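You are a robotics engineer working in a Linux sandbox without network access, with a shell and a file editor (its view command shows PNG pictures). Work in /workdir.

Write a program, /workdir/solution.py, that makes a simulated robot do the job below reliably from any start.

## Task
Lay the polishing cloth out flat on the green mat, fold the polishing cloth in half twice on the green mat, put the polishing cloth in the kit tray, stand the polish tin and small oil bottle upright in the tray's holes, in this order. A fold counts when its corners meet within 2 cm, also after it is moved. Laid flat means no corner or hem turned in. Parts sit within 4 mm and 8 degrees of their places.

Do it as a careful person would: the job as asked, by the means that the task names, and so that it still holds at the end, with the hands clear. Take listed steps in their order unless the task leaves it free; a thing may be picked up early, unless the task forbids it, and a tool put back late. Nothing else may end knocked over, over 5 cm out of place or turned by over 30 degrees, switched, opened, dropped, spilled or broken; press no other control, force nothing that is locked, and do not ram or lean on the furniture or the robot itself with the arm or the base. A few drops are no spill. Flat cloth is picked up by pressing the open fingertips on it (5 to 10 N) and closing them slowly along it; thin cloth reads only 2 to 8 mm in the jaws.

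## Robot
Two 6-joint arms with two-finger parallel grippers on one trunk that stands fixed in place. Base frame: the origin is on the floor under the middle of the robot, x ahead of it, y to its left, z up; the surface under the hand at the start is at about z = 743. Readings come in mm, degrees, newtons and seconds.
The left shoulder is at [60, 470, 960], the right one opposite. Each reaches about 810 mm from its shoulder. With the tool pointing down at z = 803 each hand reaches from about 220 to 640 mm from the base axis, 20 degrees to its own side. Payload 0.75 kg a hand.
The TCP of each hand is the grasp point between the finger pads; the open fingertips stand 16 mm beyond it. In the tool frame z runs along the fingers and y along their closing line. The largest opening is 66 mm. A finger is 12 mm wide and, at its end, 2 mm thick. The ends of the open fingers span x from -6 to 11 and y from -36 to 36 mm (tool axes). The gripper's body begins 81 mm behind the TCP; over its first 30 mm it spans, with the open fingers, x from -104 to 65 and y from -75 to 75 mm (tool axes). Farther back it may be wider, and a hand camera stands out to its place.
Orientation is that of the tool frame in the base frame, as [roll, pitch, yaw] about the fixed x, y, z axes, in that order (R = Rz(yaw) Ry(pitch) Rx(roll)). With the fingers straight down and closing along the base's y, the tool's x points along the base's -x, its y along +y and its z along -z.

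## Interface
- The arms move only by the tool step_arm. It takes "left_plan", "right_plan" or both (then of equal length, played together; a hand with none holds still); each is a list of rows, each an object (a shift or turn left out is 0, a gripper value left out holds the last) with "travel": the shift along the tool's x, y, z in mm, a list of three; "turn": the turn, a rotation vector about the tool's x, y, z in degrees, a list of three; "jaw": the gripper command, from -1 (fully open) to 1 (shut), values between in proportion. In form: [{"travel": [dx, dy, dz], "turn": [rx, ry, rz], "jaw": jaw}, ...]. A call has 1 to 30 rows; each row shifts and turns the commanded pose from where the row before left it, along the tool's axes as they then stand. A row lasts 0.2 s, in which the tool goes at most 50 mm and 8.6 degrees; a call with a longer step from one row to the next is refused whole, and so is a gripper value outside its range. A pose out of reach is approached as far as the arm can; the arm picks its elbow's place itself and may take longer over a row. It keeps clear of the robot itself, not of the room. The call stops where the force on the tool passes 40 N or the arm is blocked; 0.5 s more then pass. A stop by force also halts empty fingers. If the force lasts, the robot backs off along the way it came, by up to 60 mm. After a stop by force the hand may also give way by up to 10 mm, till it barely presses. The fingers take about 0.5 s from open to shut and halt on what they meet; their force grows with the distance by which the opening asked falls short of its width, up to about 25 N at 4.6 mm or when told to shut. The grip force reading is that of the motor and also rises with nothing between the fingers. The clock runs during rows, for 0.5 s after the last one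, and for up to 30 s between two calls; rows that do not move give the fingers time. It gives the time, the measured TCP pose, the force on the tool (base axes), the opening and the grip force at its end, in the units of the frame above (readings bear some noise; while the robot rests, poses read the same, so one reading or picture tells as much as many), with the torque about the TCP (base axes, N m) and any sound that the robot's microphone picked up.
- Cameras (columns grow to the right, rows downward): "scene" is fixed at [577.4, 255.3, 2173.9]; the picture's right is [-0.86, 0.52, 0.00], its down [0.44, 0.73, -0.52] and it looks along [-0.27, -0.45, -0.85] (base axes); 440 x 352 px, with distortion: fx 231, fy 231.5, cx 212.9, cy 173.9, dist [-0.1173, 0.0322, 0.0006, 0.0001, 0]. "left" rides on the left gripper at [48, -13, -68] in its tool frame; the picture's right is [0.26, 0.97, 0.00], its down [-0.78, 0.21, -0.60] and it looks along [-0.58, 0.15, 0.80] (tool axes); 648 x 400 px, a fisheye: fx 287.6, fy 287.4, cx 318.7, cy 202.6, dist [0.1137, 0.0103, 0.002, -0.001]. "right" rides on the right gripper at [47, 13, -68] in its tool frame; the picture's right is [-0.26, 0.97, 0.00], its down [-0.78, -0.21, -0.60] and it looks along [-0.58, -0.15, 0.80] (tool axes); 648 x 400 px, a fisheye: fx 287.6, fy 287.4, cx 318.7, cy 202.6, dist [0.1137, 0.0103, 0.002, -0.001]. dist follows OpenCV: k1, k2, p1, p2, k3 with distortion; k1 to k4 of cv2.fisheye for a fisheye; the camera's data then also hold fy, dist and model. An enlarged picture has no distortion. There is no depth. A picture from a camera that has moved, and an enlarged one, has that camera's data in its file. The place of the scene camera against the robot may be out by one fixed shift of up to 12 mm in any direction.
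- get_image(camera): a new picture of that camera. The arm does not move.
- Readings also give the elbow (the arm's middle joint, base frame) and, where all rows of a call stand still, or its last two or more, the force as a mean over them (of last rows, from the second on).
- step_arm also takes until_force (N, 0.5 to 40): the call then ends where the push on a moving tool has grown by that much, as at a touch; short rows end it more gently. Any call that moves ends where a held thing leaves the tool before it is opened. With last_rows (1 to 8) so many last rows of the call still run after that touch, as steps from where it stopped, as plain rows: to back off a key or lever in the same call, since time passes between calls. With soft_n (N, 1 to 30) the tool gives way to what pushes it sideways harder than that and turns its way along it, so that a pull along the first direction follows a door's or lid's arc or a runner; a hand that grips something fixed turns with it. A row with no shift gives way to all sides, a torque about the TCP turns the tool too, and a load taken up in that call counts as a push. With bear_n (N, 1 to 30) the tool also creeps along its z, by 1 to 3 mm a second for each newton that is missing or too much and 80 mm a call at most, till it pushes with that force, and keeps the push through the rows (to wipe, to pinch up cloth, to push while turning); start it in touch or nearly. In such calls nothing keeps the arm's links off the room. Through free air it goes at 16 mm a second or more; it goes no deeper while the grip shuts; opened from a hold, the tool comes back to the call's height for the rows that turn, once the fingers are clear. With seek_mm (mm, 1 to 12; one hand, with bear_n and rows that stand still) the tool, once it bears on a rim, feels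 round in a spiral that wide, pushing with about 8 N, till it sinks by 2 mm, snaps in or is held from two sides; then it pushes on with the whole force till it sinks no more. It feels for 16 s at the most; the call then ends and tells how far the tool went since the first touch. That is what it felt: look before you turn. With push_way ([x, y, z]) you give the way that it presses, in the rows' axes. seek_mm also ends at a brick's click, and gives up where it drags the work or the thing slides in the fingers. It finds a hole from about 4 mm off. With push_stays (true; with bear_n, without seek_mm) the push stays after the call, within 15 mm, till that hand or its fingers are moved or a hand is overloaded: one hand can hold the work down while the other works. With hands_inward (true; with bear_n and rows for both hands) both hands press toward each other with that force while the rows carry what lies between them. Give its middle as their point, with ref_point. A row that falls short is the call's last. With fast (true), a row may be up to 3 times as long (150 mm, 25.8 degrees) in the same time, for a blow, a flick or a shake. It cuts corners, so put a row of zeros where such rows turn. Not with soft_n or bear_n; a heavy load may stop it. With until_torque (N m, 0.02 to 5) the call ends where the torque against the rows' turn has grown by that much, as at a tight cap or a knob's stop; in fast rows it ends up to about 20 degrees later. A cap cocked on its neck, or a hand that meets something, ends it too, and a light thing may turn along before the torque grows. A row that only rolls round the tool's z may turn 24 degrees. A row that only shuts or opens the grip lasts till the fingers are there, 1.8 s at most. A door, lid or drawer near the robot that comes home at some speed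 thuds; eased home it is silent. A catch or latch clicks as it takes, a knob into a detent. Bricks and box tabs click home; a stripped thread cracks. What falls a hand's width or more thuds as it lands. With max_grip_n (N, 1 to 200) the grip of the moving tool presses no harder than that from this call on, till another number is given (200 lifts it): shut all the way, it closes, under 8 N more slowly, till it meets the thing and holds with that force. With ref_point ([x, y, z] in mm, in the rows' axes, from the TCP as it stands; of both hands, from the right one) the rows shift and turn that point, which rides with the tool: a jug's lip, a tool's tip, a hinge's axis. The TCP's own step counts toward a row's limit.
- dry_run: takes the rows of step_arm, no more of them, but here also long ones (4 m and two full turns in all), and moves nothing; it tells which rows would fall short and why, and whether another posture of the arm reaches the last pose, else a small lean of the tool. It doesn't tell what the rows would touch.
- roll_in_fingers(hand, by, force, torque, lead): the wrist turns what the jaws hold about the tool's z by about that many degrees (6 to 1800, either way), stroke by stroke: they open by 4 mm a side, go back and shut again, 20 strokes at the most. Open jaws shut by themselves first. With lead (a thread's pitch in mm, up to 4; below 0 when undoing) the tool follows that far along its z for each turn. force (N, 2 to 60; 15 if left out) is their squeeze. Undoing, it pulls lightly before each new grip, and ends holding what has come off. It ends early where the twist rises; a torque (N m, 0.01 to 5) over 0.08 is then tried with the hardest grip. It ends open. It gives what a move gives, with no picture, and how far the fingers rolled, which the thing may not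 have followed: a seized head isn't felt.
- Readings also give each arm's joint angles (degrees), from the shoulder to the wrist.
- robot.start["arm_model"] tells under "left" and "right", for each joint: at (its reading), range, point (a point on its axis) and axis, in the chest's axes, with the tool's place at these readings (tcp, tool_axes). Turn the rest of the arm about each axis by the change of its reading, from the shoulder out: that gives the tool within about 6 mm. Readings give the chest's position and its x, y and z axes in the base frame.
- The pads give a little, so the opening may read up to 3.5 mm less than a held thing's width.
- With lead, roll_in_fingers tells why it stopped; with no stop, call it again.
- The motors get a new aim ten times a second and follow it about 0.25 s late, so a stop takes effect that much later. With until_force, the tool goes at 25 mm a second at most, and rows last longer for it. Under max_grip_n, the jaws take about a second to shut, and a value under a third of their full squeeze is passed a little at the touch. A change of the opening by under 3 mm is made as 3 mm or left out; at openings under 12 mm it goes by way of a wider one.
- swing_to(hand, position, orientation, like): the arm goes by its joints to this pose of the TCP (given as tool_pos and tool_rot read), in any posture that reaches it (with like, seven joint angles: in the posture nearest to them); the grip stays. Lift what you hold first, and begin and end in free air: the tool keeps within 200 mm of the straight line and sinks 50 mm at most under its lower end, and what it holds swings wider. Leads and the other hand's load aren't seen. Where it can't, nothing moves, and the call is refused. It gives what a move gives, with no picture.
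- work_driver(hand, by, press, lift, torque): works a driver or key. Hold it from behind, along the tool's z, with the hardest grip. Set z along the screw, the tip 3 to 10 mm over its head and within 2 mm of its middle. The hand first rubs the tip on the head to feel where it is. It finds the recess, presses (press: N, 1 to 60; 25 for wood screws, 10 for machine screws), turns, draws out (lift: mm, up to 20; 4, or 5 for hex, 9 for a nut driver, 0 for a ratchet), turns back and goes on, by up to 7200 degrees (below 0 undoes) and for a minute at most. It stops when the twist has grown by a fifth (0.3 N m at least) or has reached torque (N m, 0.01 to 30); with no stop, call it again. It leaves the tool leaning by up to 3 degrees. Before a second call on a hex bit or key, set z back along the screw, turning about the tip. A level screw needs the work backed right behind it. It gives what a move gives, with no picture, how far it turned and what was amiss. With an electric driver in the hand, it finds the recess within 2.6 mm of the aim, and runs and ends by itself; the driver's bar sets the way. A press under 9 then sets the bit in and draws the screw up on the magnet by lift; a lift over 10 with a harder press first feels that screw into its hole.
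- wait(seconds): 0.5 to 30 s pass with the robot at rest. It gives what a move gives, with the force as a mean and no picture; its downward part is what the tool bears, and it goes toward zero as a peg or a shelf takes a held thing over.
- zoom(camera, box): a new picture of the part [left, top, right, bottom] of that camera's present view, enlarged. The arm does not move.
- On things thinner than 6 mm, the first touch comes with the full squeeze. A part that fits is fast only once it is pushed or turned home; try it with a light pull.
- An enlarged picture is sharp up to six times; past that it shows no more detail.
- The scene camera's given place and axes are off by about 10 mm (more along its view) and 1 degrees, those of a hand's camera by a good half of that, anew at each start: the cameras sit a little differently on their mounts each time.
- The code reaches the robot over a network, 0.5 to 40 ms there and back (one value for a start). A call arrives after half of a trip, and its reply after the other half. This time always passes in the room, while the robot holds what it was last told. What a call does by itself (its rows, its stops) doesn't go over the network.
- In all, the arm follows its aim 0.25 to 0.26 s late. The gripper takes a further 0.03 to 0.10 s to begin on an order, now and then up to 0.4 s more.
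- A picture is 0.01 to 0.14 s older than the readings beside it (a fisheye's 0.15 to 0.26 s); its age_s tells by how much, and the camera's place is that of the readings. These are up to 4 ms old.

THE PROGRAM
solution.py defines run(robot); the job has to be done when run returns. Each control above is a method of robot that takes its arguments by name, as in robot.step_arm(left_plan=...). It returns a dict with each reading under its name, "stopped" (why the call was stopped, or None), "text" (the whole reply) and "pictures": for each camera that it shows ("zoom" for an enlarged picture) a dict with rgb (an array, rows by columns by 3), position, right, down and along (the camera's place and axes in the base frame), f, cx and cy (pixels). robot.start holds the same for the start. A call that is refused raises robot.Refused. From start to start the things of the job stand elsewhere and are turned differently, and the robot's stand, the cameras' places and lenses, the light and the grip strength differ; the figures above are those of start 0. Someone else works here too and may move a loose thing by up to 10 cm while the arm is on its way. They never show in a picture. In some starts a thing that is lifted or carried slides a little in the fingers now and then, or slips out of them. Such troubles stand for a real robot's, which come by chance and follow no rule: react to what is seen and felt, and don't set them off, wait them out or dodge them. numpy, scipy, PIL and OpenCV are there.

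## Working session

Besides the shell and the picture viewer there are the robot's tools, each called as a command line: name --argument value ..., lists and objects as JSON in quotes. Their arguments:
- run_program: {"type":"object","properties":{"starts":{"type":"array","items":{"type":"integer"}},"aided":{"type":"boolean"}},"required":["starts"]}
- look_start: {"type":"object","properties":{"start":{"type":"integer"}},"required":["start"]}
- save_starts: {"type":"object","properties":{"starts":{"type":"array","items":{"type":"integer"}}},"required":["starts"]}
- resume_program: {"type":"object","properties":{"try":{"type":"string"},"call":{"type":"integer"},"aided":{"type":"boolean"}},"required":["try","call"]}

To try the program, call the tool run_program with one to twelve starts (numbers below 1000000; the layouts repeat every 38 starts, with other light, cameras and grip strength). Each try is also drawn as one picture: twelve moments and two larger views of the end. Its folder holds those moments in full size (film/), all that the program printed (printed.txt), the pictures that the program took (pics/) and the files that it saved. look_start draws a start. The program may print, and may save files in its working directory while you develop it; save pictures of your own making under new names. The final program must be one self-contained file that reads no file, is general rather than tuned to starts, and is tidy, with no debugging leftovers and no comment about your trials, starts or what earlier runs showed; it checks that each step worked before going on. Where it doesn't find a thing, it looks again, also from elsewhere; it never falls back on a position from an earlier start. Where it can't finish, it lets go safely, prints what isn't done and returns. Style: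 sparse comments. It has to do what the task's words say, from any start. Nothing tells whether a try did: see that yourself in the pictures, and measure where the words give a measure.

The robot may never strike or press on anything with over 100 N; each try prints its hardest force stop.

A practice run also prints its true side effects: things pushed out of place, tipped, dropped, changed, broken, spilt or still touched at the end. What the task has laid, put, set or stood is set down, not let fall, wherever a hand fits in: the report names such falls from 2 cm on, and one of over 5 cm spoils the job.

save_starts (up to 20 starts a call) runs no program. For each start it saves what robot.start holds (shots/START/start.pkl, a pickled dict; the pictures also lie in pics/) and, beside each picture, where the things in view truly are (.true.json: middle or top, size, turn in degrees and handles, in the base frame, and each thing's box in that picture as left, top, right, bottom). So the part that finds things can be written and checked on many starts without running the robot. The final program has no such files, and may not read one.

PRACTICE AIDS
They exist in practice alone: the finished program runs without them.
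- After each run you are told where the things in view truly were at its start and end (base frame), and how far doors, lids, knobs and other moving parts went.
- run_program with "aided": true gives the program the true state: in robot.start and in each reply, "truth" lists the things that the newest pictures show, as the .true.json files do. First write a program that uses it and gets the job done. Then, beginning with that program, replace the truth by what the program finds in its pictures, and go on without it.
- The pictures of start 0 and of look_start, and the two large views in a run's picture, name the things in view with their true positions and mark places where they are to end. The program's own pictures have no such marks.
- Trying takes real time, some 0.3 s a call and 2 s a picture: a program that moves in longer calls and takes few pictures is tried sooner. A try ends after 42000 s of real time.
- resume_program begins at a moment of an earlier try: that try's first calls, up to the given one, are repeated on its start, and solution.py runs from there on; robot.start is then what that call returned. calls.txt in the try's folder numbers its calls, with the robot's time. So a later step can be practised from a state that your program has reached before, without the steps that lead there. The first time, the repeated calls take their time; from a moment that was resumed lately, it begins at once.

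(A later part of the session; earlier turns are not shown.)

```bash
cd /workdir && cat src/f_cloth.py
```

```text
# ---------------------------------------------------------------- handling the cloth

# a pinch: how far its middle lies inside the edge, the jaws' gap before and after, and the force on the mat
Bite = collections.namedtuple("Bite", "depth gap hold press")
HEM = Bite(2.5, 20.0, 0.0, 7.0)
TOP_LAYER = Bite(20.0, 30.0, 0.0, 4.0)
TWO_LAYERS = Bite(13.0, 60.0, 5.2, 3.5)
ALL_LAYERS = Bite(9.0, 46.0, 0.0, 10.0)


def bar_poses(rows, grips):
    """Poses of hands that hold the ends of a line; rows: x, y, z, bearing, length, pitch."""
    rows = np.reshape(rows, (-1, 6))
    turns = rot_z(rows[:, 3]) @ turn_about(0, rows[:, 5])
    return {hand: frame(rows[:, :3] + SIDE[hand] * rows[:, 4:5] / 2 * turns[:, :, 0], turns @ grips[hand])
            for hand in HANDS}


class ClothWork:
    """Looks at the cloth, spreads it, folds it and packs it."""

    TRIES = 16
    # how far from a corner its hem is pinched
    EAR = 28.0
    # how far aside the first fold is laid, since the bottom layer falls back as the second one is laid down
    LEAD = 3.0
    PITCH = 10
    # the way of a hem that is folded over and drawn taut: distance short of the other hem, height, share of an advance
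    ARC = [(162, 162, 1), (135, 135, 1.3), (90, 92, 1.2), (50, 50, 0.7), (24, 26, 0.25), (12, 12, 0), (-6, 12, 0)]
    # the way of a crease that is laid down: distance from its place, height
    DESCENT = [(205, 180), (195, 160), (135, 125), (38, 30), (0, 11)]

    def __init__(self, rig):
        self.rig = rig
        self.arms = rig.arms
        self.extent = box_of((0, 0), MAT_HALF - 40)
        self.side = 1 if rig.front[1] > 0 else -1
        self.place = self.best_place()

    def survey(self):
        """The cloth as both hands see it."""
        rig = self.rig
        for spare in (2, 1, 0):
            poses = {hand: arm.home for hand, arm in self.arms.items()}
            for hand in ("right", "left", "right"):
                pose = rig.lookout(hand, self.extent, partner=poses[OTHER[hand]])
                poses[hand] = poses[hand] if pose is None else pose
            rig.swing(poses, dict.fromkeys(HANDS, FULL_GAP))
            views = {hand: rig.look(hand) for hand in HANDS}
            centre = self.extent.mean(0)
            sheets = {hand: ClothMap(view, centre) for hand, view in views.items()}
            if min(sheet.area for sheet in sheets.values()) < 3000:
                self.extent = box_of(centre / 2, MAT_HALF + 60)
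                continue
            aimed, self.extent = self.extent, hull_of(Patch(list(sheets.values())).ring, 15)
            missed = max(rig.hidden(hand, poses[hand][None], self.extent, self.arms[OTHER[hand]].goal) for hand in HANDS)
            if missed == 0 or norm(hull_of(aimed, 0) - self.extent).mean() < 25 or not spare:
                return Patch([ClothMap(rig.zoom(hand, views[hand], hull_of(sheet.points(), 25)), centre)
                              for hand, sheet in sheets.items()])
        raise Failure("the polishing cloth was not found")

    def pinch_options(self, hand, point, inward, turn=0.0, tilt=None):
        """The poses for a pinch at a point with the jaws closing along inward, and their costs.

        The wrist is to have room for a turn afterwards. With a tilt asked for, the jaws keep square and level."""
        arm, yaw = self.arms[hand], bearing(inward) - 90
        skew, roll, leeway = (30, 1.5, 45) if tilt is None else (0, 0, 15)
        flips, skews, tilts = (a.ravel() for a in np.meshgrid([1, -1], np.arange(-skew, skew + 1, 10), np.arange(-42, 43, 6)))
        yaws = yaw + 90 * (1 - flips) + skews
        points = point + 4 * np.sign(tilts)[:, None] * heading(yaws)
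        poses = frame(np.c_[points, 1 + 6 * np.abs(np.sin(np.radians(tilts)))],
                      rot_vec(at(roll * heading(yaw), 0)) @ rot_z(yaws) @ rot_y(180 - tilts))
        twists = wrap(yaws - arm.outward(point)) + np.c_[[0, turn + arm.outward(point) + SIDE[hand] * 55]]
        spare = arm.high[1] - arm.solve(poses)[:, 1]
        costs = ((flips * tilts - (tilt or 0)) / leeway) ** 2 + (skews / 35) ** 2 + ((twists / 160) ** 8).sum(0)
        costs += (np.maximum(12 - spare, 0) / 16) ** 2
        ok = self.rig.clear_above(hand, poses) & (spare > 1.5)
        return poses[ok], costs[ok]

    def best_option(self, aims):
        """The cost and the poses of the best pinch by one hand or both; no poses if there is none."""
        poses, costs = zip(*(self.pinch_options(hand, *aim) for hand, aim in aims.items()))
        total = sum(np.ix_(*costs))
        picks = np.unravel_index(np.argsort(total, None)[:3000], total.shape)
        ok = np.ones(len(picks[0]), bool)
        if len(aims) == 2:
            ok = self.rig.apart({hand: self.arms[hand].solve(T)[i] for hand, T, i in zip(aims, poses, picks)}) > 10
        if not ok.any():
            return np.inf, None
        best = tuple(i[np.argmax(ok)] for i in picks)
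        return total[best], {hand: T[i] for hand, T, i in zip(aims, poses, best)}

    def pinch(self, poses, edges, ways, bite):
        """Presses the open fingertips on hems and closes them, so that each hand holds some cloth.

        Each hand has a point of its edge and the way inward, or a corner and also the way along the hem.
        A hand that fails tries again with a deeper bite."""
        rig, empty, gap = self.rig, dict(poses), bite.gap

        def above(height):
            return {hand: shifted(T, height * UP) for hand, T in empty.items()}

        rig.withdraw([hand for hand in HANDS if hand not in poses])
        rig.swing(above(65), dict.fromkeys(poses, gap))
        for deeper, roll in ((0, 0), (1, 3), (3, -3), (5, 1)):
            gap += deeper
            for hand, pose in empty.items():
                edge, inward = self.find_edge(hand, edges[hand], ways[hand]), ways[hand][0]
                options = frame(pose[:3, 3] + at(edge - edges[hand] + deeper / 2 * inward, 0),
                                rot_vec(at(-roll * perp(inward), 0)) @ pose[:3, :3] @ rot_y([0, 4, -4, 8, -8]))
                margins = self.arms[hand].margin(shifted(options, at(4 * inward, 0)))
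                if margins.max() < -1:
                    raise Failure("a hem was out of reach")
                empty[hand], edges[hand] = options[np.argmax(np.minimum(margins, 2))], edge
            rig.move(above(16), 70, dict.fromkeys(empty, gap), rest=1, close=True)
            rig.trim(empty)
            rig.move(above(0), 30, close=True)
            self.scoop(empty, ways, gap, bite.hold, bite.press)
            empty = {hand: T for hand, T in empty.items() if self.arms[hand].gap < 0.9}
            if not empty:
                break
            rig.move({hand: shifted(self.arms[hand].target, -12 * UP) for hand in empty}, 50, close=True)
            rig.jaws(empty, [14, gap])
            rig.move({hand: [above(12)[hand], above(55)[hand]] for hand in empty}, 80, close=True)
        if empty or not self.holding(poses):
            raise Failure("the fingers did not take the cloth")

    def scoop(self, poses, ways, gap, hold, press):
        """Closes the jaws on the mat with the inner fingers all but standing still, and lifts the hands a little."""
        rig, share = self.rig, np.arange(1, 13) / 12
        strides = {hand: at(0.4 * gap * T[:2, 1] * np.round(T[:2, 1] @ ways[hand][0]), 0) for hand, T in poses.items()}
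        joints = {hand: self.arms[hand].solve(np.array([shifted(T, k * strides[hand]) for k in share])) for hand, T in poses.items()}
        rig.jaws(poses, [gap] * 2, [press / 2, press])
        rig.follow(joints, dict.fromkeys(poses, gap + (hold - gap) * share[1::2].repeat(2)), press)
        rig.jaws(poses, [hold] * 3, [press, press, 0])
        rig.move({hand: shifted(T, strides[hand] + 20 * UP) for hand, T in poses.items()}, 60, close=True)

    def rub(self, ways, gaps):
        """Presses the fingertips on the cloth and takes them through these poses and gaps."""
        rig = self.rig

        def above(height, row=0):
            return {hand: shifted(way[row], height * UP) for hand, way in ways.items()}

        rig.swing(above(50), dict.fromkeys(ways, gaps[0]))
        rig.move(above(16), 70, rest=1, close=True)
        rig.trim(ways)
        rig.move(above(0), 30, close=True)
        rig.jaws(ways, [gaps[0]] * 2, [2.5, 5])
        rig.follow({hand: self.arms[hand].solve(way) for hand, way in ways.items()}, dict.fromkeys(ways, gaps), 5)
        rig.move(above(50, -1), 70, close=True)

    def stroke(self, poses, ends, inwards):
        """Pins the cloth with the inner fingertips, smooths it out with the outer ones, and presses these on the ends."""
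        ways, gaps, rolls = {}, np.r_[10:65:6, 64, 64, 64, 64], np.r_[8:3.2:10j, 3.2, 0.5, 0.5, 0.5]
        for hand, T in poses.items():
            sense = np.sign(T[:2, 1] @ inwards[hand])
            turns = rot_vec(np.outer(sense * rolls, at(perp(T[:2, 1]), 0))) @ T[:3, :3]
            pin = at(ends[hand] + sense * (gaps[-1] + 7) * T[:2, 1], T[2, 3])
            ways[hand] = frame(pin - sense * 0.55 * gaps[:, None] * turns[:, :, 1], turns)
        self.rub(ways, gaps)

    def stretch(self, patch):
        """Draws the ends of the open cloth's shorter diagonal apart, and toward their places on the mat."""
        corners = dict(zip(HANDS, sorted(patch.corners[int(patch.skew > 0)::2], key=lambda corner: -corner[1])))
        gain, aims, slides = abs(patch.skew) / 2 + 7, {}, {}
        for hand, corner in corners.items():
            half = (corner - corners[OTHER[hand]]) / 2
            slides[hand] = np.clip(self.place + norm(half) * unit(np.sign(half)) - corner, -30, 30) + gain * unit(half)
            aims[hand] = corner - 45 * unit(half) + slides[hand] / 2, perp(unit(half))
        _, poses = self.best_option(aims)
        if poses:
            self.rub({hand: np.array([shifted(T, at(share * slides[hand], 0)) for share in np.r_[-0.5:0.5:7j, 0.5]])
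                      for hand, T in poses.items()}, np.full(8, 20))

    def smooth(self, corners, ways):
        """Strokes out the kinks that pinches leave beside corners."""
        for ear, slant in ((self.EAR, 0), (7, 0.6)):
            ends = {hand: corners[hand] + ear * ways[hand][1] for hand in corners}
            inwards = {hand: unit([1, slant] @ ways[hand]) for hand in corners}
            _, poses = self.best_option({hand: (ends[hand] + 36 * inwards[hand], inwards[hand]) for hand in corners})
            if poses:
                self.stroke(poses, ends, inwards)

    def find_edge(self, hand, guess, ways):
        """The hem or corner below a hand, where its own camera shows it; else the guess."""
        sheet = ClothMap(self.rig.look(hand), guess)
        corner = sheet.corner(guess, ways, 20) if len(ways) == 2 else None
        guess = guess if corner is None else corner
        return guess + (sheet.border(guess + 24 * sum(ways[1:]), ways[0], 20) or 0) * ways[0]

    def holding(self, hands=HANDS):
        return all(0.3 < self.arms[hand].gap < 15 for hand in hands)

    def carry(self, ways, speed, ease=True):
        """Takes the hands, with the cloth in them, along their ideal ways."""
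        poses = self.rig.steer(ways)
        for _ in range(5):
            stop = self.rig.move(poses, speed, ease=ease)
            # the robot also reports a loss where cloth merely settles in the jaws
            if "left the tool" not in stop or not self.holding(ways):
                break
            done = np.argmin(sum(norm((T - self.arms[hand].pose)[:, :3, 3]) for hand, T in poses.items()))
            poses = {hand: T[done:] for hand, T in poses.items()}
        if stop or not self.holding(ways):
            raise Failure("the cloth slipped, or an arm was stopped")

    def attempt(self, step, *arguments):
        """Runs a step and leaves the hands free, whatever comes of it; tells whether it worked."""
        try:
            step(*arguments)
            return True
        except Failure as failure:
            print("Trying again:", failure)
            return False
        finally:
            self.let_down()

    def let_down(self):
        """Draws what the hands still hold out on the mat, and frees them."""
        holders = [hand for hand in HANDS if self.holding([hand])]
        shut = [hand for hand in HANDS if hand not in holders and self.arms[hand].gap < 15]
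        if shut:
            self.rig.jaws(shut, [HEM.gap])
        if holders:
            self.rig.withdraw([hand for hand in HANDS if hand not in holders])
            points = np.array([self.arms[hand].target[:3, 3] for hand in holders])
            middle = points.mean(0)
            end = self.place + [np.ptp(points[:, 0]) / 2 - 90, 170 * np.mean([SIDE[hand] for hand in holders])]
            shift = at((end - middle[:2]) * min(middle[2] / 250, 1), 15 - middle[2])
            with contextlib.suppress(Failure):
                self.carry({hand: shifted(self.arms[hand].target, shift) for hand in holders}, 120)
            self.release(holders, -np.eye(2)[0] * (middle[2] > 50))
        if holders or shut:
            self.extent = box_of((0, 0), MAT_HALF - 40)

    def release(self, hands, onward):
        """Opens the jaws, keeping the lower fingertip at its height, and draws them off the cloth."""
        rig = self.rig
        poses = {hand: self.arms[hand].target for hand in hands}
        gaps = np.array([14, 20, 26, 26, 26])
        rig.follow({hand: self.arms[hand].solve(np.array([shifted(T, at(onward * gap / 5, 1 + gap / 2 * abs(T[2, 1]))) for gap in gaps]))
                    for hand, T in poses.items()}, dict.fromkeys(hands, gaps))
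        rig.move(rig.steer({hand: [shifted(self.arms[hand].target, at(26 * onward, z)) for z in (3, 60)] for hand in hands}), 70, close=True)

    def best_place(self):
        """The place on the mat for the open cloth's middle from which the hands best take its far corners."""
        free, wanted = MAT_HALF - CLOTH / 2 - [12, 16], self.rig.front - [15, 22 * self.side]

        def cost(place):
            options = [self.pinch_options(hand, place + [CLOTH / 2 + slack, SIDE[hand] * (CLOTH / 2 - self.EAR)], heading(180))
                       for hand in HANDS for slack in (-4, 8)]
            return norm(place - wanted) / 100 + min(sum(costs.min(initial=5) for _, costs in options), 9)

        return min(np.clip(wanted, -free, free) + np.outer(np.arange(0, 90, 15), [0, -self.side]), key=cost)

    @property
    def bar(self):
        """The line between the hands, as a row for bar_poses."""
        left, right = (self.arms[hand].target[:3, 3] for hand in HANDS)
        return np.r_[(left + right) / 2, 90 + wrap(bearing(left - right) - 90), norm(left - right), 0]

    def hem_pinch(self, views, shunned, bite, flip):
        """The pinch of the best stretch of hem at both ends, how the hands sit on it, and its length.

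        With flip, the cloth is to come down on its other face."""
        choices = []
        for spots in views:
            first, last, length, worth = spots.runs()
            fresh = np.prod([1 - 0.6 * (norm(spots.points - p) < 15) for p in [(1e3, 1e3), *shunned]], 0)
            ease = {hand: fresh * np.interp(norm(spots.points - arm.root), [590, 660, 715], [1, 0.85, 0])
                    for hand, arm in self.arms.items()}
            for sense, ends in ((1, (first, last)), (-1, (last, first)))[int(flip):]:
                turns = wrap(90 - bearing(spots.points[ends[0]] - spots.points[ends[1]]))
                score = worth * ease["left"][ends[0]] * ease["right"][ends[1]] * np.interp(np.abs(turns), [0, 95, 120], [1, 0.85, 0])
                for _ in range(5):
                    k = np.argmax(score)
                    holds = {hand: spots.hold(i[k], sense * SIDE[hand]) for hand, i in zip(HANDS, ends)}
                    choices.append((score[k], sense, holds, length[k]))
                    score = score * (np.abs(first - first[k]) + np.abs(last - last[k]) > 8)
        for score, sense, holds, length in sorted(choices, key=lambda choice: -choice[0]):
            edges, ways = ({hand: hold[k] for hand, hold in holds.items()} for k in (0, 1))
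            yaws = {hand: bearing(sense * perp(ways[hand][0])) for hand in HANDS}
            cost, poses = self.best_option({
                hand: (edges[hand] + [bite.depth, self.EAR][:len(ways[hand])] @ ways[hand], ways[hand][0], wrap(90 - yaw))
                for hand, yaw in yaws.items()})
            if cost < 2.5 and score > 0.02:
                return (poses, edges, ways, bite), {hand: rot_z(-yaws[hand]) @ T[:3, :3] for hand, T in poses.items()}, length
        return None

    def lay_out(self, pinch, grips, length):
        """Hangs the cloth by a hem, draws that taut, and lays the cloth down toward the robot."""
        self.pinch(*pinch)
        end = self.place - [CLOTH / 2 - 16, 0]
        first, span = self.bar, max(min(length, 270) - 20, self.bar[4] - 10)
        aside = max(abs(end[1] - arm.root[1]) for arm in self.arms.values()) - span / 2
        reach = np.sqrt(np.interp(span, [120, 250], [720, 755]) ** 2 - aside ** 2)
        start = np.array([min(end[0] + 410, self.arms["left"].root[0] + reach), end[1]])
        top = np.r_[start, CLOTH + 35, 90, span, 0]
        share = np.linspace(0, 1, 9)[1:, None] ** [1.8, 1, 0.7, 1, 1, 1]
        self.carry(bar_poses(first + share * (top - first), grips), 150)
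        taut = span
        while span < taut + 10 and span < 400:
            span += 22
            self.carry(bar_poses([*top[:4], span, 0], grips), 60, False)
            taut = norm((self.arms["left"].pose - self.arms["right"].pose)[:3, 3])
        hang = np.hypot(CLOTH, CLOTH - min(taut + 20, CLOTH)) + max(taut - CLOTH, 0) / 2
        way = [(start[0] - 5, min(hang + 5, top[2]), 0), (start[0] - 100, hang - 45, 0), (end[0] + 55, 32, -35), (end[0], 11, -35)]
        self.carry(bar_poses([(x, end[1], z, 90, taut + 2, pitch) for x, z, pitch in way], grips), 110)
        self.release(HANDS, np.array([-1.0, 0.0]))
        self.extent = box_of(self.place, [CLOTH / 2 + 15] * 2)

    def corner_pinch(self, views, shunned):
        """The best pinch by one hand, at a corner if there is one."""
        choices = []
        for spots, (hand, arm) in itertools.product(views, self.arms.items()):
            score = (0.02 + spots.grade) * (0.3 + ndimage.maximum_filter1d(spots.corner, 11, mode="wrap"))
            score *= np.prod([1 - 0.6 * (norm(spots.points - p) < 15) for p in [(1e3, 1e3), *shunned]], 0)
            score *= np.interp(norm(spots.points - arm.root), [400, 590, 700], [1, 0.9, 0])
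            for i in np.argsort(-score)[:12:4]:
                _, poses = self.best_option({hand: (spots.points[i] + HEM.depth * spots.inward[i], spots.inward[i])})
                if poses:
                    choices.append((score[i], hand, poses[hand], spots.points[i], spots.inward[[i]]))
        if not choices:
            raise Failure("the polishing cloth is out of reach")
        return max(choices, key=lambda choice: choice[0])[1:]

    def trail(self, hand, pose, edge, ways, bite):
        """Hangs the cloth from one hand and draws it out along the mat, to bring other hems to light."""
        arm = self.arms[hand]
        self.pinch({hand: pose}, {hand: edge}, {hand: ways}, bite)
        points = [at(edge, 250), at(arm.root + 700 * unit(self.place + [40, 0] - arm.root), 440),
                  at(self.place + [-90, SIDE[hand] * 150], 75)]
        self.carry({hand: [hand_pose(p, arm.outward(p)) for p in points]}, 150)

    def unpack(self, patch, tray):
        """Takes the cloth out of the tray again, by its top layer."""
        corner = np.argmax(patch.hemmed + np.roll(patch.hemmed, 1))
        point = patch.centre + 0.55 * (patch.corners[corner] - patch.centre)
        inside = np.clip((apply(np.linalg.inv(tray), at(point, 0)) - WELL)[:2], 50 - WELL_HALF, WELL_HALF - 50)
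        point = apply(tray, WELL + at(inside, TRAY_FLOOR + 5))
        hand = self.rig.nearer(point)
        yaw = self.arms[hand].outward(point)
        with self.rig.touching("tray"):
            self.trail(hand, hand_pose(point, yaw), point[:2], heading([yaw + 90]), TOP_LAYER)

    def neaten(self, patch):
        """Smooths the corners of the open cloth and pulls it square; returns it as it then lies."""
        for way in (heading(0), heading(180)):
            self.attempt(self.smooth, *patch.hem_ends(way))
        for _ in range(3):
            if self.misfit(patch) > 0.7:
                self.attempt(self.stretch, patch)
            patch = self.survey()
            if self.misfit(patch) < 1 or patch.unevenness > 1.5:
                break
        return patch

    def misfit(self, patch):
        """Below 1 if the open cloth lies square and in its place."""
        return max(abs(patch.skew) / 6, (np.abs(patch.corners - self.place).max() - CLOTH / 2) / 12)

    def spread(self, bite):
        """Works the cloth till it lies flat on the mat, beginning with this bite."""
        shunned, areas = [], []
        for attempt in range(self.TRIES):
            patch = self.survey()
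            is_open = patch.area > 0.93 * CLOTH ** 2 and patch.unevenness < 3
            patch = self.neaten(patch) if is_open else patch
            flat = patch.unevenness < 1 + 0.03 * attempt
            if flat and (np.abs(patch.ring) < MAT_HALF + 3).all():
                return patch
            views = [Spots(*patch.sheets), Spots(*patch.sheets[::-1])]
            areas.append(patch.area / CLOTH ** 2)
            stuck = len(areas) > 2 and max(areas[-2:]) < min(areas[-3] + 0.04, 0.75)
            plan = None if stuck else self.hem_pinch(views, shunned, bite, is_open and not flat)
            if plan is None:
                plan = self.corner_pinch(views, shunned)
                self.attempt(self.trail, *plan, HEM)
                areas, shunned = [], [*shunned, plan[2]]
            elif self.attempt(self.lay_out, *plan):
                shunned = []
            else:
                areas, shunned = [], [*shunned, *plan[0][1].values()]
            bite = HEM
        raise Failure("the polishing cloth could not be laid flat")

    def corners_pinch(self, patch):
        """The pinch of the open cloth's far corners, or else of its near ones."""
        for way in (heading(0), heading(180)):
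            corners, ways = patch.hem_ends(way)
            _, poses = self.best_option({hand: (corners[hand] + [HEM.depth, self.EAR] @ ways[hand], ways[hand][0]) for hand in HANDS})
            if poses:
                return poses, corners, ways
        raise Failure("the corners of the polishing cloth are out of reach")

    def fold_over(self, patch):
        """Takes two corners and lays them on the other two.

        The layers do not slide on each other, so the hem is tried till it comes out even when taut."""
        rig = self.rig
        poses, corners, ways = self.corners_pinch(patch)
        self.pinch(poses, corners, ways, HEM)
        first, sense = self.bar, np.sign(ways["left"][0, 0])
        grips = {hand: rot_z(-first[3]) @ T[:3, :3] for hand, T in poses.items()}
        aside = sense * ((first[:2] - np.mean(list(corners.values()), 0)) @ heading(first[3]) - self.side * self.LEAD)
        width = patch.sides[np.argmin(sense * patch.inward[:, 0])]
        middle = np.clip(rig.front + [5, -42 * self.side], [110, 175] - MAT_HALF, MAT_HALF - [110, 175])
        planned = middle + [sense * CLOTH / 4, 0], sense * heading(0)
        advances = np.zeros(2)

        def fold(end, onward, arc, *pace):
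            rows = [(*end + aside * perp(onward) - short * onward, z, bearing(sense * perp(onward)), first[4] + 3, sense * self.PITCH * (z < 200))
                    for short, z, _ in arc]
            shifts = np.outer(np.array(arc)[:, 2], at(onward, 0))
            self.carry({hand: shifted(T, advance * shifts) for (hand, T), advance in zip(bar_poses(rows, grips).items(), advances)}, *pace)

        for tolerance in (4, 5, 6, np.inf):
            fold(*planned, [(153, 232, 0)], 100)
            end, onward = fit_end([ClothMap(rig.look(hand), middle) for hand in HANDS], *planned, width)
            fold(end, onward, self.ARC, 90)
            taut = np.array([self.arms[hand].pose[:2, 3] for hand in HANDS])
            fold(end, onward, [(24, 26, 0)], 60, False)
            borders = [ClothMap(rig.look(hand), end).border(point + 10 * onward, -onward, 40) for hand, point in zip(HANDS, taut)]
            if None in borders:
                raise Failure("the cloth's other end was not seen")
            shorts = 3.5 - np.array(borders)
            hem = taut + np.outer(shorts + 6.5, onward)
            end, onward = end + ((hem.mean(0) - end) @ onward) * onward, sense * perp(unit(hem[1] - hem[0]))
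            if np.abs(shorts).max() < tolerance:
                break
            advances = np.clip(advances + 2 * shorts, -30, 45)
            fold(end, onward, [(135, 135, 0)], 120)
        rig.trim(HANDS)
        fold(end, onward, [(10, 9, 0)], 40, False)
        self.release(HANDS, 0.1 * onward)
        self.extent = box_of(end - (CLOTH / 4 - 5) * onward, [CLOTH / 4 + 20, CLOTH / 2 + 20])

    def fold_hanging(self, patch):
        """Lifts the cloth by the ends of the crease, so that the halves hang side by side, and lays them down."""
        side = np.argmax(self.side * patch.inward[:, 1])
        lengthwise = perp(unit(patch.inward[side - 1] - patch.inward[side - 3]))
        edges, ways = ({hand: values[side - 2 + SIDE[hand]] for hand in HANDS}
                       for values in (patch.middles - self.LEAD * patch.inward[side], patch.inward[:, None]))
        _, poses = self.best_option({hand: (edges[hand] + TWO_LAYERS.depth * ways[hand][0],
                                            lengthwise, -90 * self.side, self.side * 24 + SIDE[hand] * 12) for hand in HANDS})
        if not poses:
            raise Failure("the middle of the folded cloth is out of reach")
        self.pinch(poses, edges, ways, TWO_LAYERS)
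        first = self.bar
        grips = {hand: rot_z(-first[3]) @ T[:3, :3] for hand, T in poses.items()}
        centre, turn = self.rig.front + [10, -35 * self.side], 20 * self.side
        rows = [(*centre + (short - CLOTH / 4 + 16) * heading(turn), z, 90 + turn, first[4] + 1, -35) for short, z in self.DESCENT]
        for row in ((*first[:2], 185, *first[3:]), rows[0]):
            self.carry(bar_poses(row, grips), 90)
            self.rig.pause(1.0)
        self.carry(bar_poses(rows[1:], grips), 60)
        self.release(HANDS, -1.5 * heading(turn))
        self.extent = box_of(centre, [CLOTH / 4 + 30] * 2)

    def pack(self, patch, tray):
        """Draws the folded cloth by the middle of its last fold over the tray's rim into the well."""
        rig, well = self.rig, apply(tray, WELL)[:2]
        hand = rig.nearer(well)
        side = np.argmax(patch.inward[:, 0])
        edge, inward = patch.middles[side], patch.inward[side]
        _, poses = self.best_option({hand: (edge + ALL_LAYERS.depth * inward, inward, 90, 0)})
        if not poses:
            raise Failure("the folded cloth is out of reach")
        self.pinch(poses, {hand: edge}, {hand: inward[None]}, ALL_LAYERS)
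        grip = rot_z(-bearing(-inward)) @ self.arms[hand].target[:3, :3]
        across = tray[:2, 1] * np.sign(tray[:2, 1] @ (well - patch.centre))
        bends = np.array([patch.centre, patch.centre - 70 * inward, well - 0.85 * norm(well - patch.centre) * across, well - 120 * across, well])
        track = BPoly(bends[:, None], [0, 1])
        share = np.linspace(0, 1, 12)[1:]
        ahead = unit(track(share, 1))
        points = track(share) + (norm(edge - patch.centre) - 24) * ahead
        runs, marks = (points - points[-1]) @ across, [-450, -255, -175, -60, 0]
        heights = np.interp(runs, marks, [30, 57, 105, 100, TRAY_FLOOR + 16])
        # with the fingertips leading, the layers stay equally taut
        pitches = np.interp(runs, marks, [-15, -35, -35, -35, -15])
        with rig.touching("tray"):
            try:
                self.carry({hand: frame(np.c_[points, heights], rot_z(bearing(ahead)) @ rot_y(pitches) @ grip)}, 120)
            finally:
                self.release([hand], 0.4 * across)
```

```bash
cd /workdir && cat dev/e32.py && cat dev/e33.py && awk '/^class Fold/,/^class ClothWork/' runs/071_start13/solution.py 2>/dev/null | head -60; ls -d runs/071*; 
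```

```text
def mis(strip=False):
    C=SPY.truth(); d=np.sort(norm(C[:,None]-C),1); return d[:,1].max() if strip else d.max()
def looks(rig,h,pts):
    rig.withdraw([OTHER[h]]); return [rig.inspect(h,pts,s) for s in (48,0)]
def iron(W,P,h,way):
    k=np.argmax(P.corners@way[0]); w=P.inward[[k,k-1]]; w=w[np.argsort(w@way[1])]
    W.rig.withdraw([OTHER[h]]); W.attempt(W.smooth,{h:P.corners[k]},{h:w})
@guarded
def run(robot):
    global SNAP
    SNAP=False
    rig=begin(robot); rig.calibrate(); K=KitWork(rig); K.locate(TIN,BOTTLE); K.locate_tray(); W=ClothWork(rig); W.TRIES=10; bite=HEM
    r=int(robot.start['left_tool_pos'][0]*10)
    for cycle in range(3):
      if SPY.n>900: break
      try:
        W.EAR=28; P=W.spread(bite); checkpoint(rig,'flat',P=P); bite=HEM
        W.PITCH=[10,35][(r+cycle)%2]; W.EAR=[28,42][(r+cycle)//2%2]; log('variant',W.PITCH,W.EAR)
        if not W.attempt(W.fold_over,P): continue
        P=W.survey(); log('CHECKPOINT','raw'); bite=TOP_LAYER
        for again in (1,0):
            way=heading(180 if P.hemmed[np.argmax(P.inward[:,0])]>P.hemmed[np.argmin(P.inward[:,0])] else 0)
            W.attempt(W.smooth,*P.hem_ends(way)); P=W.survey()
            for h,c in P.hem_ends(way)[0].items(): looks(rig,h,box_of(c,[35,35]))
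            checkpoint(rig,'strip',P=P)
            if not 13<mis(True)<35: break
        if mis(True)>20 or not W.attempt(W.fold_hanging,P): continue
        P=W.survey(); m=W.side; h=HANDS[int(m<0)]; looks(rig,h,W.extent); checkpoint(rig,'packet',P=P,tray=K.tray)
        if mis()>40: continue
        W.EAR=28; iron(W,P,h,[heading(65*m),heading(0)]); P=W.survey(); looks(rig,h,W.extent)
        K.locate_tray(); checkpoint(rig,'packet',P=P,tray=K.tray)
        if mis()<27 and W.attempt(W.pack,P,K.tray):
            well=apply(K.tray,WELL)
            for again in (1,0):
                P=Patch([ClothMap(looks(rig,'right',box_of(well,WELL_HALF))[1],well)]); checkpoint(rig,'packed',P=P,tray=K.tray)
                if again:
                    with rig.touching('tray'): iron(W,P,'right',[np.array([-m,1]),heading(90)])
            if SPY.n>700 or cycle==2: break
            W.attempt(W.unpack,P,K.tray); bite=HEM
      except Failure as e: log('FAILURE',e)
    rig.withdraw()
def study(self,patch,ds):
    rig=self.rig; T=SPY.truth(); far=np.argsort(T[:,0])[2:]; near=np.argsort(T[:,0])[:2]; far=far[np.argsort(-T[far,1])]; near=near[np.argsort(-T[near,1])]
    poses,corners,ways=self.corners_pinch(patch); self.pinch(poses,corners,ways,HEM)
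    first,sense=self.bar,np.sign(ways["left"][0,0]); grips={hand:rot_z(-first[3])@T[:3,:3] for hand,T in poses.items()}
    aside=sense*((first[:2]-np.mean(list(corners.values()),0))@heading(first[3])); width=patch.sides[np.argmin(sense*patch.inward[:,0])]
    middle=np.clip(rig.front+[5,-42*self.side],[110,175]-MAT_HALF,MAT_HALF-[110,175]); planned=middle+[sense*CLOTH/4,0],sense*heading(0)
    def fold(end,onward,arc,*pace):
        self.carry(bar_poses([(*end+aside*perp(onward)-short*onward,z,bearing(sense*perp(onward)),first[4]+1,sense*10*(z<200)) for short,z in arc],grips),*pace)
    def rec(tag,d,look=False):
        if look: [rig.look(h) for h in HANDS]
        else: SPY.get_image(camera='scene')
        T=SPY.truth(); log('REC',repr((tag,d,T[near].tolist(),T[far].tolist(),[a.pose[:3,3].round(1).tolist() for a in rig.arms.values()],end.round(1).tolist(),round(float(bearing(onward)),1))))
    for k,d in enumerate(ds):
        fold(*planned,[(153,232)],100); end,onward=fit_end([ClothMap(rig.look(h),middle) for h in HANDS],*planned,width); rec('up',d)
        fold(end,onward,[(162+d,162-d),(135+d,135-d),(90+2*d,92)],90); rec('mid',d,True)
        fold(end,onward,[(50+1.5*d,50),(24+d,26),(10,11)],70); rec('down',d)
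        if k==len(ds)-1: break
        fold(end,onward,[(-20,12)],50,False); rec('taut',d,True)
        fold(end,onward,[(-2,34)],50,False); rec('back',d,True)
        fold(end,onward,[(135,150)],120)
    self.release(HANDS,0.1*onward); rec('free',d); self.extent=box_of(end-(CLOTH/4-5)*onward,[CLOTH/4+20,CLOTH/2+20])
    P=self.survey(); self.smooth(*P.hem_ends(onward)); self.rig.withdraw(); rec('smooth',d)
@guarded
def run(robot):
    global SNAP
    SNAP=False
    rig=begin(robot); rig.calibrate(); K=KitWork(rig); K.locate(TIN,BOTTLE); K.locate_tray(); W=ClothWork(rig); W.TRIES=6
    r=int(robot.start['left_tool_pos'][0]*10)
    P=W.spread(HEM); checkpoint(rig,'flat',P=P)
    W.attempt(study,W,P,[[12,6,0,-7,6,12,3],[0,0,7,7,-7,0,3]][r%2])
class Fold:
    """How a fold is made: jaw gaps before and after the pinch, each hand's tilt over the cloth, and where it ends."""

    def __init__(self, gap, hold, tilts, size, place, ahead):
        self.gap, self.hold, self.tilts = gap, hold, dict(zip(HANDS, tilts))
        self.size, self.place, self.ahead = CLOTH * np.array(size), place, heading(ahead)
        self.outline = box_of((0, 0), self.size / 2)[:, :2] @ [self.ahead, perp(self.ahead)]


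class ClothWork:
runs/071_start0
runs/071_start10
runs/071_start11
runs/071_start13
runs/071_start14
runs/071_start20
runs/071_start21
runs/071_start26
runs/071_start3
runs/071_start7
runs/071_start8
runs/071_start9
```

```bash
cd /workdir && cat src/e_clothsight.py
```

```text
# ---------------------------------------------------------------- seeing the cloth

class ClothMap:
    """A view laid onto the mat's plane at 1 mm a pixel, with the cloth and its hem marked."""

    HALF = 360
    LEVEL = 2.0

    def __init__(self, view, centre=(0, 0)):
        self.view = view
        self.origin = np.round(centre[:2]) - self.HALF
        places = np.moveaxis(np.mgrid[:2 * self.HALF, :2 * self.HALF], 0, -1) + self.origin
        pixels = view.project(np.dstack([places, np.full(places.shape[:2], self.LEVEL)])).astype(np.float32)
        layers = np.dstack([view.over_red, view.over_blue, view.light]).astype(np.float32)
        self.over_red, self.over_blue, self.light = cv2.split(cv2.remap(layers, pixels, None, cv2.INTER_LINEAR))
        warm = (self.over_blue - self.over_red > 0.72) & (self.over_red < 0.1) & (self.light > 2.9)
        yellow = warm & (self.over_blue > 0.85) & (self.over_red > -0.35)
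        wood = grow(shrink((self.over_blue + 0.8 * self.over_red < 0.43) & (self.over_red < -0.05), 3), 3)
        labels, count = ndimage.label(warm & ~wood & grow(yellow, 9))
        votes = np.bincount(labels[yellow], minlength=count + 1)
        self.cloth = (votes > max(150, 0.02 * votes.max()))[labels]
        self.bare = ~self.cloth & (self.light > 2.9) & ((self.over_red > 0.3) | (self.light > 4.3))
        self.area = self.cloth.sum()
        redness = -self.over_red / np.maximum(self.over_blue - self.over_red, 0.5)
        self.redness = redness - (np.median(redness[self.cloth]) if self.area else 0)
        self.hem = np.clip((self.redness - 0.05) / 0.12, 0, 1) * grow(self.cloth, 1)

    def sample(self, layer, points):
        index = np.moveaxis(np.asarray(points) - self.origin, -1, 0)
        return ndimage.map_coordinates(np.asarray(layer, np.float32), index, order=1)

    def points(self):
        return np.argwhere(self.cloth) + self.origin

    def outline(self):
        """The outline at 1 mm steps, anticlockwise, with its inward normals."""
        contours, _ = cv2.findContours(self.cloth.astype(np.uint8), cv2.RETR_EXTERNAL, cv2.CHAIN_APPROX_NONE)
        ring = max(contours, key=cv2.contourArea)[:, 0, ::-1].astype(np.float32)
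        ring = ring if cv2.contourArea(ring, True) > 0 else ring[::-1]
        ring = ndimage.gaussian_filter1d(ring, 1.2, axis=0, mode="wrap")
        run = np.r_[0, np.cumsum(norm(np.diff(ring, axis=0)))]
        ring = np.stack([np.interp(np.arange(run[-1]), run, c) for c in ring.T], 1) + self.origin
        return ring, perp(unit(np.roll(ring, -4, 0) - np.roll(ring, 4, 0)))

    def edges(self):
        """The points of the outline that have bare ground beside them, with their inward normals."""
        if self.area < 500:
            return np.zeros((2, 0, 2))
        ring, normals = self.outline()
        free = self.sample(self.bare, ring - 5 * normals) > 0.5
        return ring[free], normals[free]

    def border(self, point, inward, reach):
        """How far inward of a point the edge runs that faces this way near it; or None."""
        ring, normals = self.edges()
        depths = (ring - point) @ inward
        near = (np.abs((ring - point) @ perp(inward)) < 14) & (np.abs(depths) < reach) & (normals @ inward > 0.75)
        return np.median(depths[near]) if near.sum() > 8 else None

    def corner(self, guess, ways, reach):
        """The corner near a guess whose hems run along these two ways; or None."""
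        for span in (reach + 20, 24):
            offsets = [self.border(guess + span * other, way, reach) for way, other in (ways, ways[::-1])]
            if None in offsets:
                return None
            guess = guess + np.dot(offsets, ways)
        return guess


def fit_end(sheets, middle, onward, width):
    """The middle and the outward way of the cloth's lying end, found from rough ones."""
    ring, normals = (np.vstack(parts) for parts in zip(*(sheet.edges() for sheet in sheets)))
    run = np.arange(8, 60, 4)
    edges = [(cKDTree(ring[normals @ inward > 0.8]), np.stack(np.broadcast_arrays(*points), 1)) for side in (-1, 1)
             for inward, points in ((-onward, (0, side * (width / 2 - 1.4 * run))), (-side * perp(onward), (-run, side * width / 2)))]

    def score(ends, step):
        axes = np.stack([heading(ends[:, 2]), heading(ends[:, 2] + 90)], 1)
        misses = np.hstack([tree.query(ends[:, None, :2] + points @ axes)[0] for tree, points in edges])
        return np.exp(-(misses / (step + 4)) ** 2).mean(1)

    end, quality = climb(score, np.r_[middle, bearing(onward)], [1, 1, 60 / width], [16, 8, 4, 2, 1, 0.5])
    if quality < 0.25:
        raise Failure("the cloth's other end was not seen")
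    return end[:2], heading(end[2])


class Spots:
    """Places along a map's outline, graded by how likely a pinch there takes one hem alone."""

    PITCH = 4

    def __init__(self, sheet, other):
        self.sheet = sheet
        self.openness = min(sheet.area, other.area) / CLOTH ** 2
        ring, inward = sheet.outline()
        depths = np.arange(1, 5)[:, None, None]

        def nearby(values, size=13):
            return ndimage.uniform_filter1d(values.astype(float), size, mode="wrap")

        def angle(near, far):
            ahead, behind = (np.roll(ring, far * s, 0) - np.roll(ring, near * s, 0) for s in (-1, 1))
            return (bearing(behind) - bearing(ahead)) % 360

        hem = sheet.sample(sheet.hem, ring + depths * inward).max(0)
        bare = sheet.sample(sheet.bare, ring - (2 * depths + 4) * inward).mean(0)
        creases = np.clip(np.hypot(*np.gradient(blur(sheet.light, 1.0))) / 0.06 - 0.5, 0, 1)
        flaws = sheet.sample(np.where(sheet.cloth, np.maximum(sheet.hem, creases), 1),
                             ring + np.arange(8, 24, 2)[:, None, None] * inward).mean(0)
        raised = cKDTree(other.outline()[0]).query(ring)[0]
        grade = nearby(hem) * nearby(bare) * np.exp(-3 * nearby(flaws) - ((angle(0, 12) - 178) / 50) ** 2)
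        grade *= (0.25 + 0.75 * np.exp(-(nearby(raised) / 5) ** 2)) * (1 - nearby(other.sample(other.bare, ring + 5 * inward)))
        corner = nearby(hem, 41) * np.exp(-((angle(4, 18) - 88) / 30) ** 2)
        notch = np.clip((angle(2, 14) - 200) / 70, 0, 0.85)
        self.points, self.inward, self.hem, self.grade, self.corner, self.notch = (
            a[::self.PITCH] for a in (ring, inward, nearby(hem, 5), grade, corner, notch))

    def hold(self, index, sense):
        """A spot and the way inward; or the corner just behind it, and also the way along the hem."""
        point, inward = self.points[index], self.inward[index]
        ways = np.array([inward, -sense * perp(inward)])
        behind = self.corner.take(index - sense * np.arange(13), mode="wrap")
        beside = self.grade.take(index - sense * (np.argmax(behind) - 7), mode="wrap")
        cornered = behind.max() > 0.4 and beside > 0.5 * self.grade[index]
        corner = self.sheet.corner(point - np.argmax(behind) * self.PITCH * ways[1], ways, 10) if cornered else None
        return (point, ways[:1]) if corner is None else (corner, ways)

    def runs(self):
        """Pairs of spots that may share a hem: their indices, their distance along it, and their worth."""
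        count = len(self.points)
        first = np.arange(count)[:, None]
        steps = np.arange(min(count // 2, 380 // self.PITCH))
        last = (first + steps) % count
        hem = np.cumsum(self.hem[last], 1) / (steps + 1)
        breaks = np.roll(np.maximum.accumulate(np.maximum(self.corner, self.notch)[last] * (steps > 2), 1), 2, 1)
        length = np.broadcast_to(steps * self.PITCH, last.shape)
        worth = np.interp(length, [90, 200, 245, 270, 310, 380], [0, 0.6, 0.8, 1, 1, 0.6])
        worth *= np.abs(hem) ** 1.5 * (1 - breaks) * np.sqrt(np.abs(self.grade[first] * self.grade[last]))
        worth *= np.minimum(norm(self.points[last] - self.points[first]) / (length + 1), 1) ** (14 * max(self.openness - 0.27, 0))
        return np.broadcast_to(first, last.shape).ravel(), last.ravel(), length.ravel(), worth.ravel()


class Patch:
    """The cloth as a four-sided patch, from maps that share their origin."""

    def __init__(self, sheets):
        whole = copy.copy(sheets[0])
        whole.cloth = np.any([sheet.cloth for sheet in sheets], 0)
        whole.cloth &= ~np.any([shrink(sheet.bare, 1) for sheet in sheets], 0)
        whole.hem = np.max([sheet.hem for sheet in sheets], 0)
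        ring, inward = whole.outline()
        box = cv2.boxPoints(cv2.minAreaRect(ring.astype(np.float32)))
        self.corners = box[np.argsort(bearing(box - box.mean(0)))].astype(float)
        for _ in range(2):
            nearest = np.argmin(self.depths(ring), 1)
            if np.bincount(nearest, minlength=4).min() > 20:
                lines = np.array([cv2.fitLine(ring[nearest == side].astype(np.float32), cv2.DIST_L1, 0, 0.01, 0.01)[:, 0]
                                  for side in range(4)], float)
                lines = np.c_[perp(lines[:, :2]), -(perp(lines[:, :2]) * lines[:, 2:]).sum(1)]
                meets = np.cross(np.roll(lines, 1, 0), lines)
                if np.abs(meets[:, 2]).min() > 0.7:
                    self.corners = meets[:, :2] / meets[:, 2:]
        self.sheets = sheets
        self.ring = ring
        self.centre = self.corners.mean(0)
        self.middles = (np.roll(self.corners, -1, 0) + self.corners) / 2
        self.middles += np.diag(self.depths(ring[cKDTree(ring).query(self.middles)[1]]))[:, None] * self.inward
        self.sides = norm(np.roll(self.corners, -1, 0) - self.corners)
        self.skew = np.subtract(*norm(self.corners[:2] - self.corners[2:]))
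        self.area = whole.cloth.sum()
        tips = np.array([self.depths(ring[near])[:, [k, k - 1]] for k, near in enumerate(cKDTree(ring).query(self.corners, 56)[1])])
        self.blunt = (tips.sum(2).min(1) - tips.min(1).sum(1)) / np.sqrt(2)
        self.ragged = np.abs(self.depths(ring).min(1)).max()
        hem = whole.sample(whole.hem, ring + np.arange(0, 6)[:, None, None] * inward).max(0) > 0.4
        self.hemmed = np.bincount(nearest, hem, 4) / (np.bincount(nearest, minlength=4) + 1e-9)
        strays = np.sort(self.depths(np.argwhere(whole.cloth & (whole.hem > 0.7)) + whole.origin).min(1))
        self.stray = strays[-15] if len(strays) > 15 else 0.0

    @property
    def inward(self):
        return perp(unit(np.roll(self.corners, -1, 0) - self.corners))

    def hem_ends(self, way):
        """For each hand, its corner of the side that faces this way, and the ways inward and along the side."""
        side = np.argmin(self.inward @ way)
        corners = dict(zip(HANDS, sorted(self.corners[[side, side - 3]], key=lambda corner: -corner[1])))
        return corners, {hand: np.array([self.inward[side], unit(corners[OTHER[hand]] - corners[hand])]) for hand in HANDS}

    def depths(self, points):
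        """How far inside each of the sides the points lie."""
        return ((points[:, None] - self.corners) * self.inward).sum(-1)

    @property
    def unevenness(self):
        """Below 1 if the cloth lies open with no corner or hem turned in."""
        return max((CLOTH - self.sides.min()) / 14, self.blunt.max() / 6.5, self.ragged / 14,
                   (1 - self.hemmed.min()) / 0.12, self.stray / 13)
```

```bash
cd /workdir && grep -n "Fold(" runs/071_start13/solution.py; awk '/    def fold\(/,/    def pack/' runs/071_start13/solution.py | head -60; cat dev/t103.py; cd dev; python3 t103.py 071 2>&1 | tail -25
```

```text
1081:        self.folds = (Fold(31, 0, (-6, -18)[::side], (0.5, 1), (-20, -50 * side), 78 * side),
1082:                      Fold(60, 5.2, (36, 36), (0.5, 0.5), (0, 15 - 15 * side), 0))
    def fold(self, patch, fold):
        """Lifts the cloth by the ends of the crease, so that the halves hang side by side, and lays them down."""
        side = np.argmax(patch.inward[:, 0])
        lengthwise = perp(unit(patch.inward[side - 1] - patch.inward[side - 3]))
        middles = patch.middles - np.outer((patch.middles - patch.centre) @ lengthwise, lengthwise)
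        edges, ways = ({hand: values[side - 2 + SIDE[hand]] for hand in HANDS} for values in (middles, patch.inward[:, None]))
        _, poses = self.pair_option({hand: (edges[hand] + self.CREASE_DEPTH * ways[hand][0], lengthwise,
                                            bearing(fold.ahead), SIDE[hand] * fold.tilts[hand]) for hand in HANDS})
        if not poses or not self.pinch(poses, edges, ways, fold.gap, fold.hold, 3.5):
            return False
        first = self.bar
        grips = {hand: rot_z(-first[3]) @ T[:3, :3] for hand, T in poses.items()}
        free = MAT_HALF - 6 - fold.outline.max(0)
        centre = np.clip(self.rig.front + fold.place, -free, free)
        rows = [(*first[:2], 185, *first[3:])]
        rows += [(*centre + (short - CLOTH / 4 + 16) * fold.ahead, z, bearing(fold.ahead) + 90, first[4] + 1, -35)
                 for short, z in self.DESCENT]
        for leg in rows[:2]:
            if not self.carry(bar_poses(leg, grips), 90):
                return False
            self.rig.pause(1.0)
        if not self.carry(bar_poses(rows[2:], grips), 60):
            return False
        self.release(HANDS, -fold.ahead)
        self.extent = hull_of(centre + fold.outline, 20)
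        return True

    def pack(self, patch, tray):
from t75 import *
for f in sorted(sum([glob.glob('/workdir/runs/%s*/log.txt'%r) for r in sys.argv[1:]],[])):
    S=[s for s in stages(f) if s[0] in('flat','strip')]
    for a,b in zip(S,S[1:]):
        if (a[0],b[0])!=('flat','strip'): continue
        C0,C=a[2],b[2]; pairs=min([[(0,1),(3,2)],[(0,3),(1,2)]],key=lambda p:sum(norm(C[i]-C[j]) for i,j in p)); A,B=np.array(pairs).T
        if (C0[A]-C0[B]).sum(0)[:2]@[1,.01]<0: A,B=B,A
        o=np.argsort(-C0[A,1]); A,B=A[o],B[o]; u=unit((C[B[0]]-C[B[1]])[:2]); d=C[A]-C[B]
        print(f[14:26],'way',unit((C0[A]-C0[B]).sum(0)[:2]).round(1),'skew %3.0f'%(norm(C0[A[0]]-C0[B[1]])-norm(C0[A[1]]-C0[B[0]])),'z0',C0[B,2],'| far-near',' ; '.join('%3.0f %3.0f %3.0f'%(x[:2]@perp(u),x[:2]@u*s,x[2]) for x,s in zip(d,(1,-1))))
071_start0/l way [ 1. -0.] skew -15 z0 [3. 7.] | far-near  -1  -1   4 ; -21  -1   0
071_start10/ way [1. 0.] skew  31 z0 [1. 1.] | far-near -14  16   4 ;   2 -10   1
071_start11/ way [ 1. -0.] skew  24 z0 [1. 1.] | far-near  -7   2   3 ;  24   1  -5
071_start13/ way [1. 0.] skew  16 z0 [5. 5.] | far-near  -7   1   1 ;  11  -4  -3
071_start14/ way [1. 0.] skew  27 z0 [2. 6.] | far-near -11   9   3 ;  16  -2   4
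071_start20/ way [1. 0.] skew  16 z0 [1. 2.] | far-near  -2  -4   2 ;  21  -0  -1
071_start21/ way [ 1.  -0.2] skew -26 z0 [11.  7.] | far-near  -3  -5   4 ; -15  19  -2
071_start26/ way [ 1. -0.] skew -22 z0 [1. 8.] | far-near   8   1   3 ; -19  -1   0
071_start3/l way [1. 0.] skew  16 z0 [5. 1.] | far-near  -6  -6   0 ;  26   3   1
071_start7/l way [1. 0.] skew  21 z0 [3. 2.] | far-near -27 -11   0 ;  19   7   1
071_start8/l way [1. 0.] skew  14 z0 [5. 1.] | far-near -71   7   0 ;  26   6  -5
```

```bash
cd /workdir && cat dev/t42.py dev/t94.py; sed -n '/def feasible/,/def nearer/p' src/d_rig.py | head -5; grep -n "    def " src/d_rig.py | awk '{print $3,$4,$5,$6,$7,$8,$9,$10}' | tr '\n' ' '
```

```text
# kinematic dry test of the folds on all layouts
from off import *
def fake(rig):
    rig.log=[]
    def send(joints,gaps=None,**k):
        J={h:np.array(r) for h,r in joints.items()}
        rig.log.append((rig.apart(J).min(),max((q[:,1]-rig.arms[h].high[1]-2).max() for h,q in J.items())))
        for h,r in joints.items():
            a=rig.arms[h]; a.command=r[-1]; a.joints=a.goal.copy()
            if gaps and h in gaps: a.gap=max(2,np.ravel(gaps[h])[-1])
        return ""
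    rig.send=send; return rig
def patch(c,half,turn=0):
    P=Patch.__new__(Patch); P.corners=c+np.array([[-1,-1],[1,-1],[1,1],[-1,1]])*half@rot_z(turn)[:2,:2].T; P.centre=np.array(c); P.sides=norm(np.roll(P.corners,-1,0)-P.corners); P.middles=(P.corners+np.roll(P.corners,-1,0))/2; return P
def lean(T): return (-T[:2,2]*57).round().astype(int).tolist()
if __name__=='__main__':
  seen=set()
  for s in range(38):
    rig=ideal(s)
    if not rig or tuple(rig.mat) in seen: continue
    seen.add(tuple(rig.mat)); W=ClothWork(fake(rig)); o=[]
    _p,_r=W.pinch,W.release
    W.pinch=lambda P,*a,**k:(o.append(('P',[(int(norm(T[:2,3]-rig.arms[h].root)),*yt(T)) for h,T in P.items()])),_p(P,*a,**k))[1]
    W.release=lambda H,*a:(o.append(('R',[lean(rig.arms[h].target) for h in H])),_r(H,*a))
    try:
        W.find_edge=lambda h,g,w:g; W.lifts_stack=lambda *a:True; rig.look=lambda *a,**k:None; full.ClothMap=lambda *a:None; full.fit_end=lambda S,m,o,w:(m,o)
        o.append(W.fold(patch(W.place,[163,163]),0)); rig.withdraw()
        o.append(W.fold(patch(W.extent.mean(0)[:2],[81,163]),1,['right'])); rig.withdraw()
        o.append(W.pack(patch(W.extent.mean(0)[:2],[81,81]),frame([-40,-385,0])))
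    except Failure as e: o.append(e)
    L=np.array(rig.log); print(s,rig.mat[:2].astype(int),str(o).translate(str.maketrans('','',"(),'")),'ap%.0f j2 %.1f'%(L[:,0].min(),L[:,1].max()))
from t42 import *
for s in (7,10,1,26,21,2,3,0,25,18):
    rig=ideal(s); W=ClothWork(fake(rig)); m=W.side; o=[]
    mid=np.clip(rig.front+[5,-42*m],[110,175]-MAT_HALF,MAT_HALF-[110,175]); pk=rig.front+[10,-35*m]; h0=HANDS[int(m<0)]
    for h,pts in [(h,box_of(mid+[-95,SIDE[h]*163],[35,35])) for h in HANDS]+[(h0,box_of(pk,[111,111])),('right',box_of((-79,-385),WELL_HALF))]:
        d=[]
        for sl in (48,0):
            T=rig.lookout(h,pts,sl); e=(T@rig.arms[h].eye)[:3,3]-pts.mean(0); d.append(unit(e))
            o.append('%d/%d/%d/%.1f'%(np.degrees(np.arccos(unit(e)[2])),bearing(e),norm(e),rig.hidden(h,T[None],pts,rig.arms[OTHER[h]].goal)[0]))
        o.append('<%d |'%np.degrees(np.arccos(d[0]@d[1])))
    P=patch(pk,[83,81],20*m); k=np.argmax(P.corners@heading(65*m)); w=P.inward[[k,k-1]]; w=w[np.argsort(w[:,0])]
    W.stroke=lambda p,*a:o.append(str(yt(list(p.values())[0])))
    W.smooth({h0:P.corners[k]},{h0:w}); P=patch(np.array([-79,-385.]),[83,81],0); k=np.argmax(P.corners@[-m,1]); w=P.inward[[k,k-1]]; w=w[np.argsort(w[:,1])]
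    with rig.touching('tray'): W.smooth({'right':P.corners[k]},{'right':w})
    print(s,*o)
    def feasible(self, poses, slack=0.0):
        """Which of the hands' poses are within reach and clear of everything."""
        joints = {hand: self.arms[hand].solve(T) for hand, T in poses.items()}
        ok = self.apart(joints) > 10 - 5 * slack
        for hand, T in poses.items():
__init__(self, robot):       front(self):        nearer(self, point):       touching(self, name):       send(self, joints, gaps=None, **options):     read(self, reply, at_rest=False):      pause(self, seconds):       anchor(self, hands):       follow(self, joints, gaps=None, press=0.0):     jaws(self, hands, gaps, press=0.0):     room(self, hand, joints):      apart(self, joints):       feasible(self, poses, slack=0.0):      clear_above(self, hand, poses):      move(self, ways, speed=150.0, gaps=None, rest=0, ease=False, close=False):  settle(self, hand, pose, tolerance):     seek(self, hand):       strains(self, hand, ideal, partner=None):     leaning(self, hand, ideals, partners):     steer(self, ways):       route(self, stages):       swing(self, poses, gaps=None, spare=1):     withdraw(self, hands=HANDS):       trim(self, hands, share=1.0):      look(self, hand, learn=True):      zoom(self, hand, view, points):     viewpoint(self, hand, point, distance, yaw, slant, row=85):  hidden(self, hand, poses, points, joints):    lookout(self, hand, points, slant=0.0, partner=None):    inspect(self, hand, points, slant=0.0):     calibrate(self):        
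```

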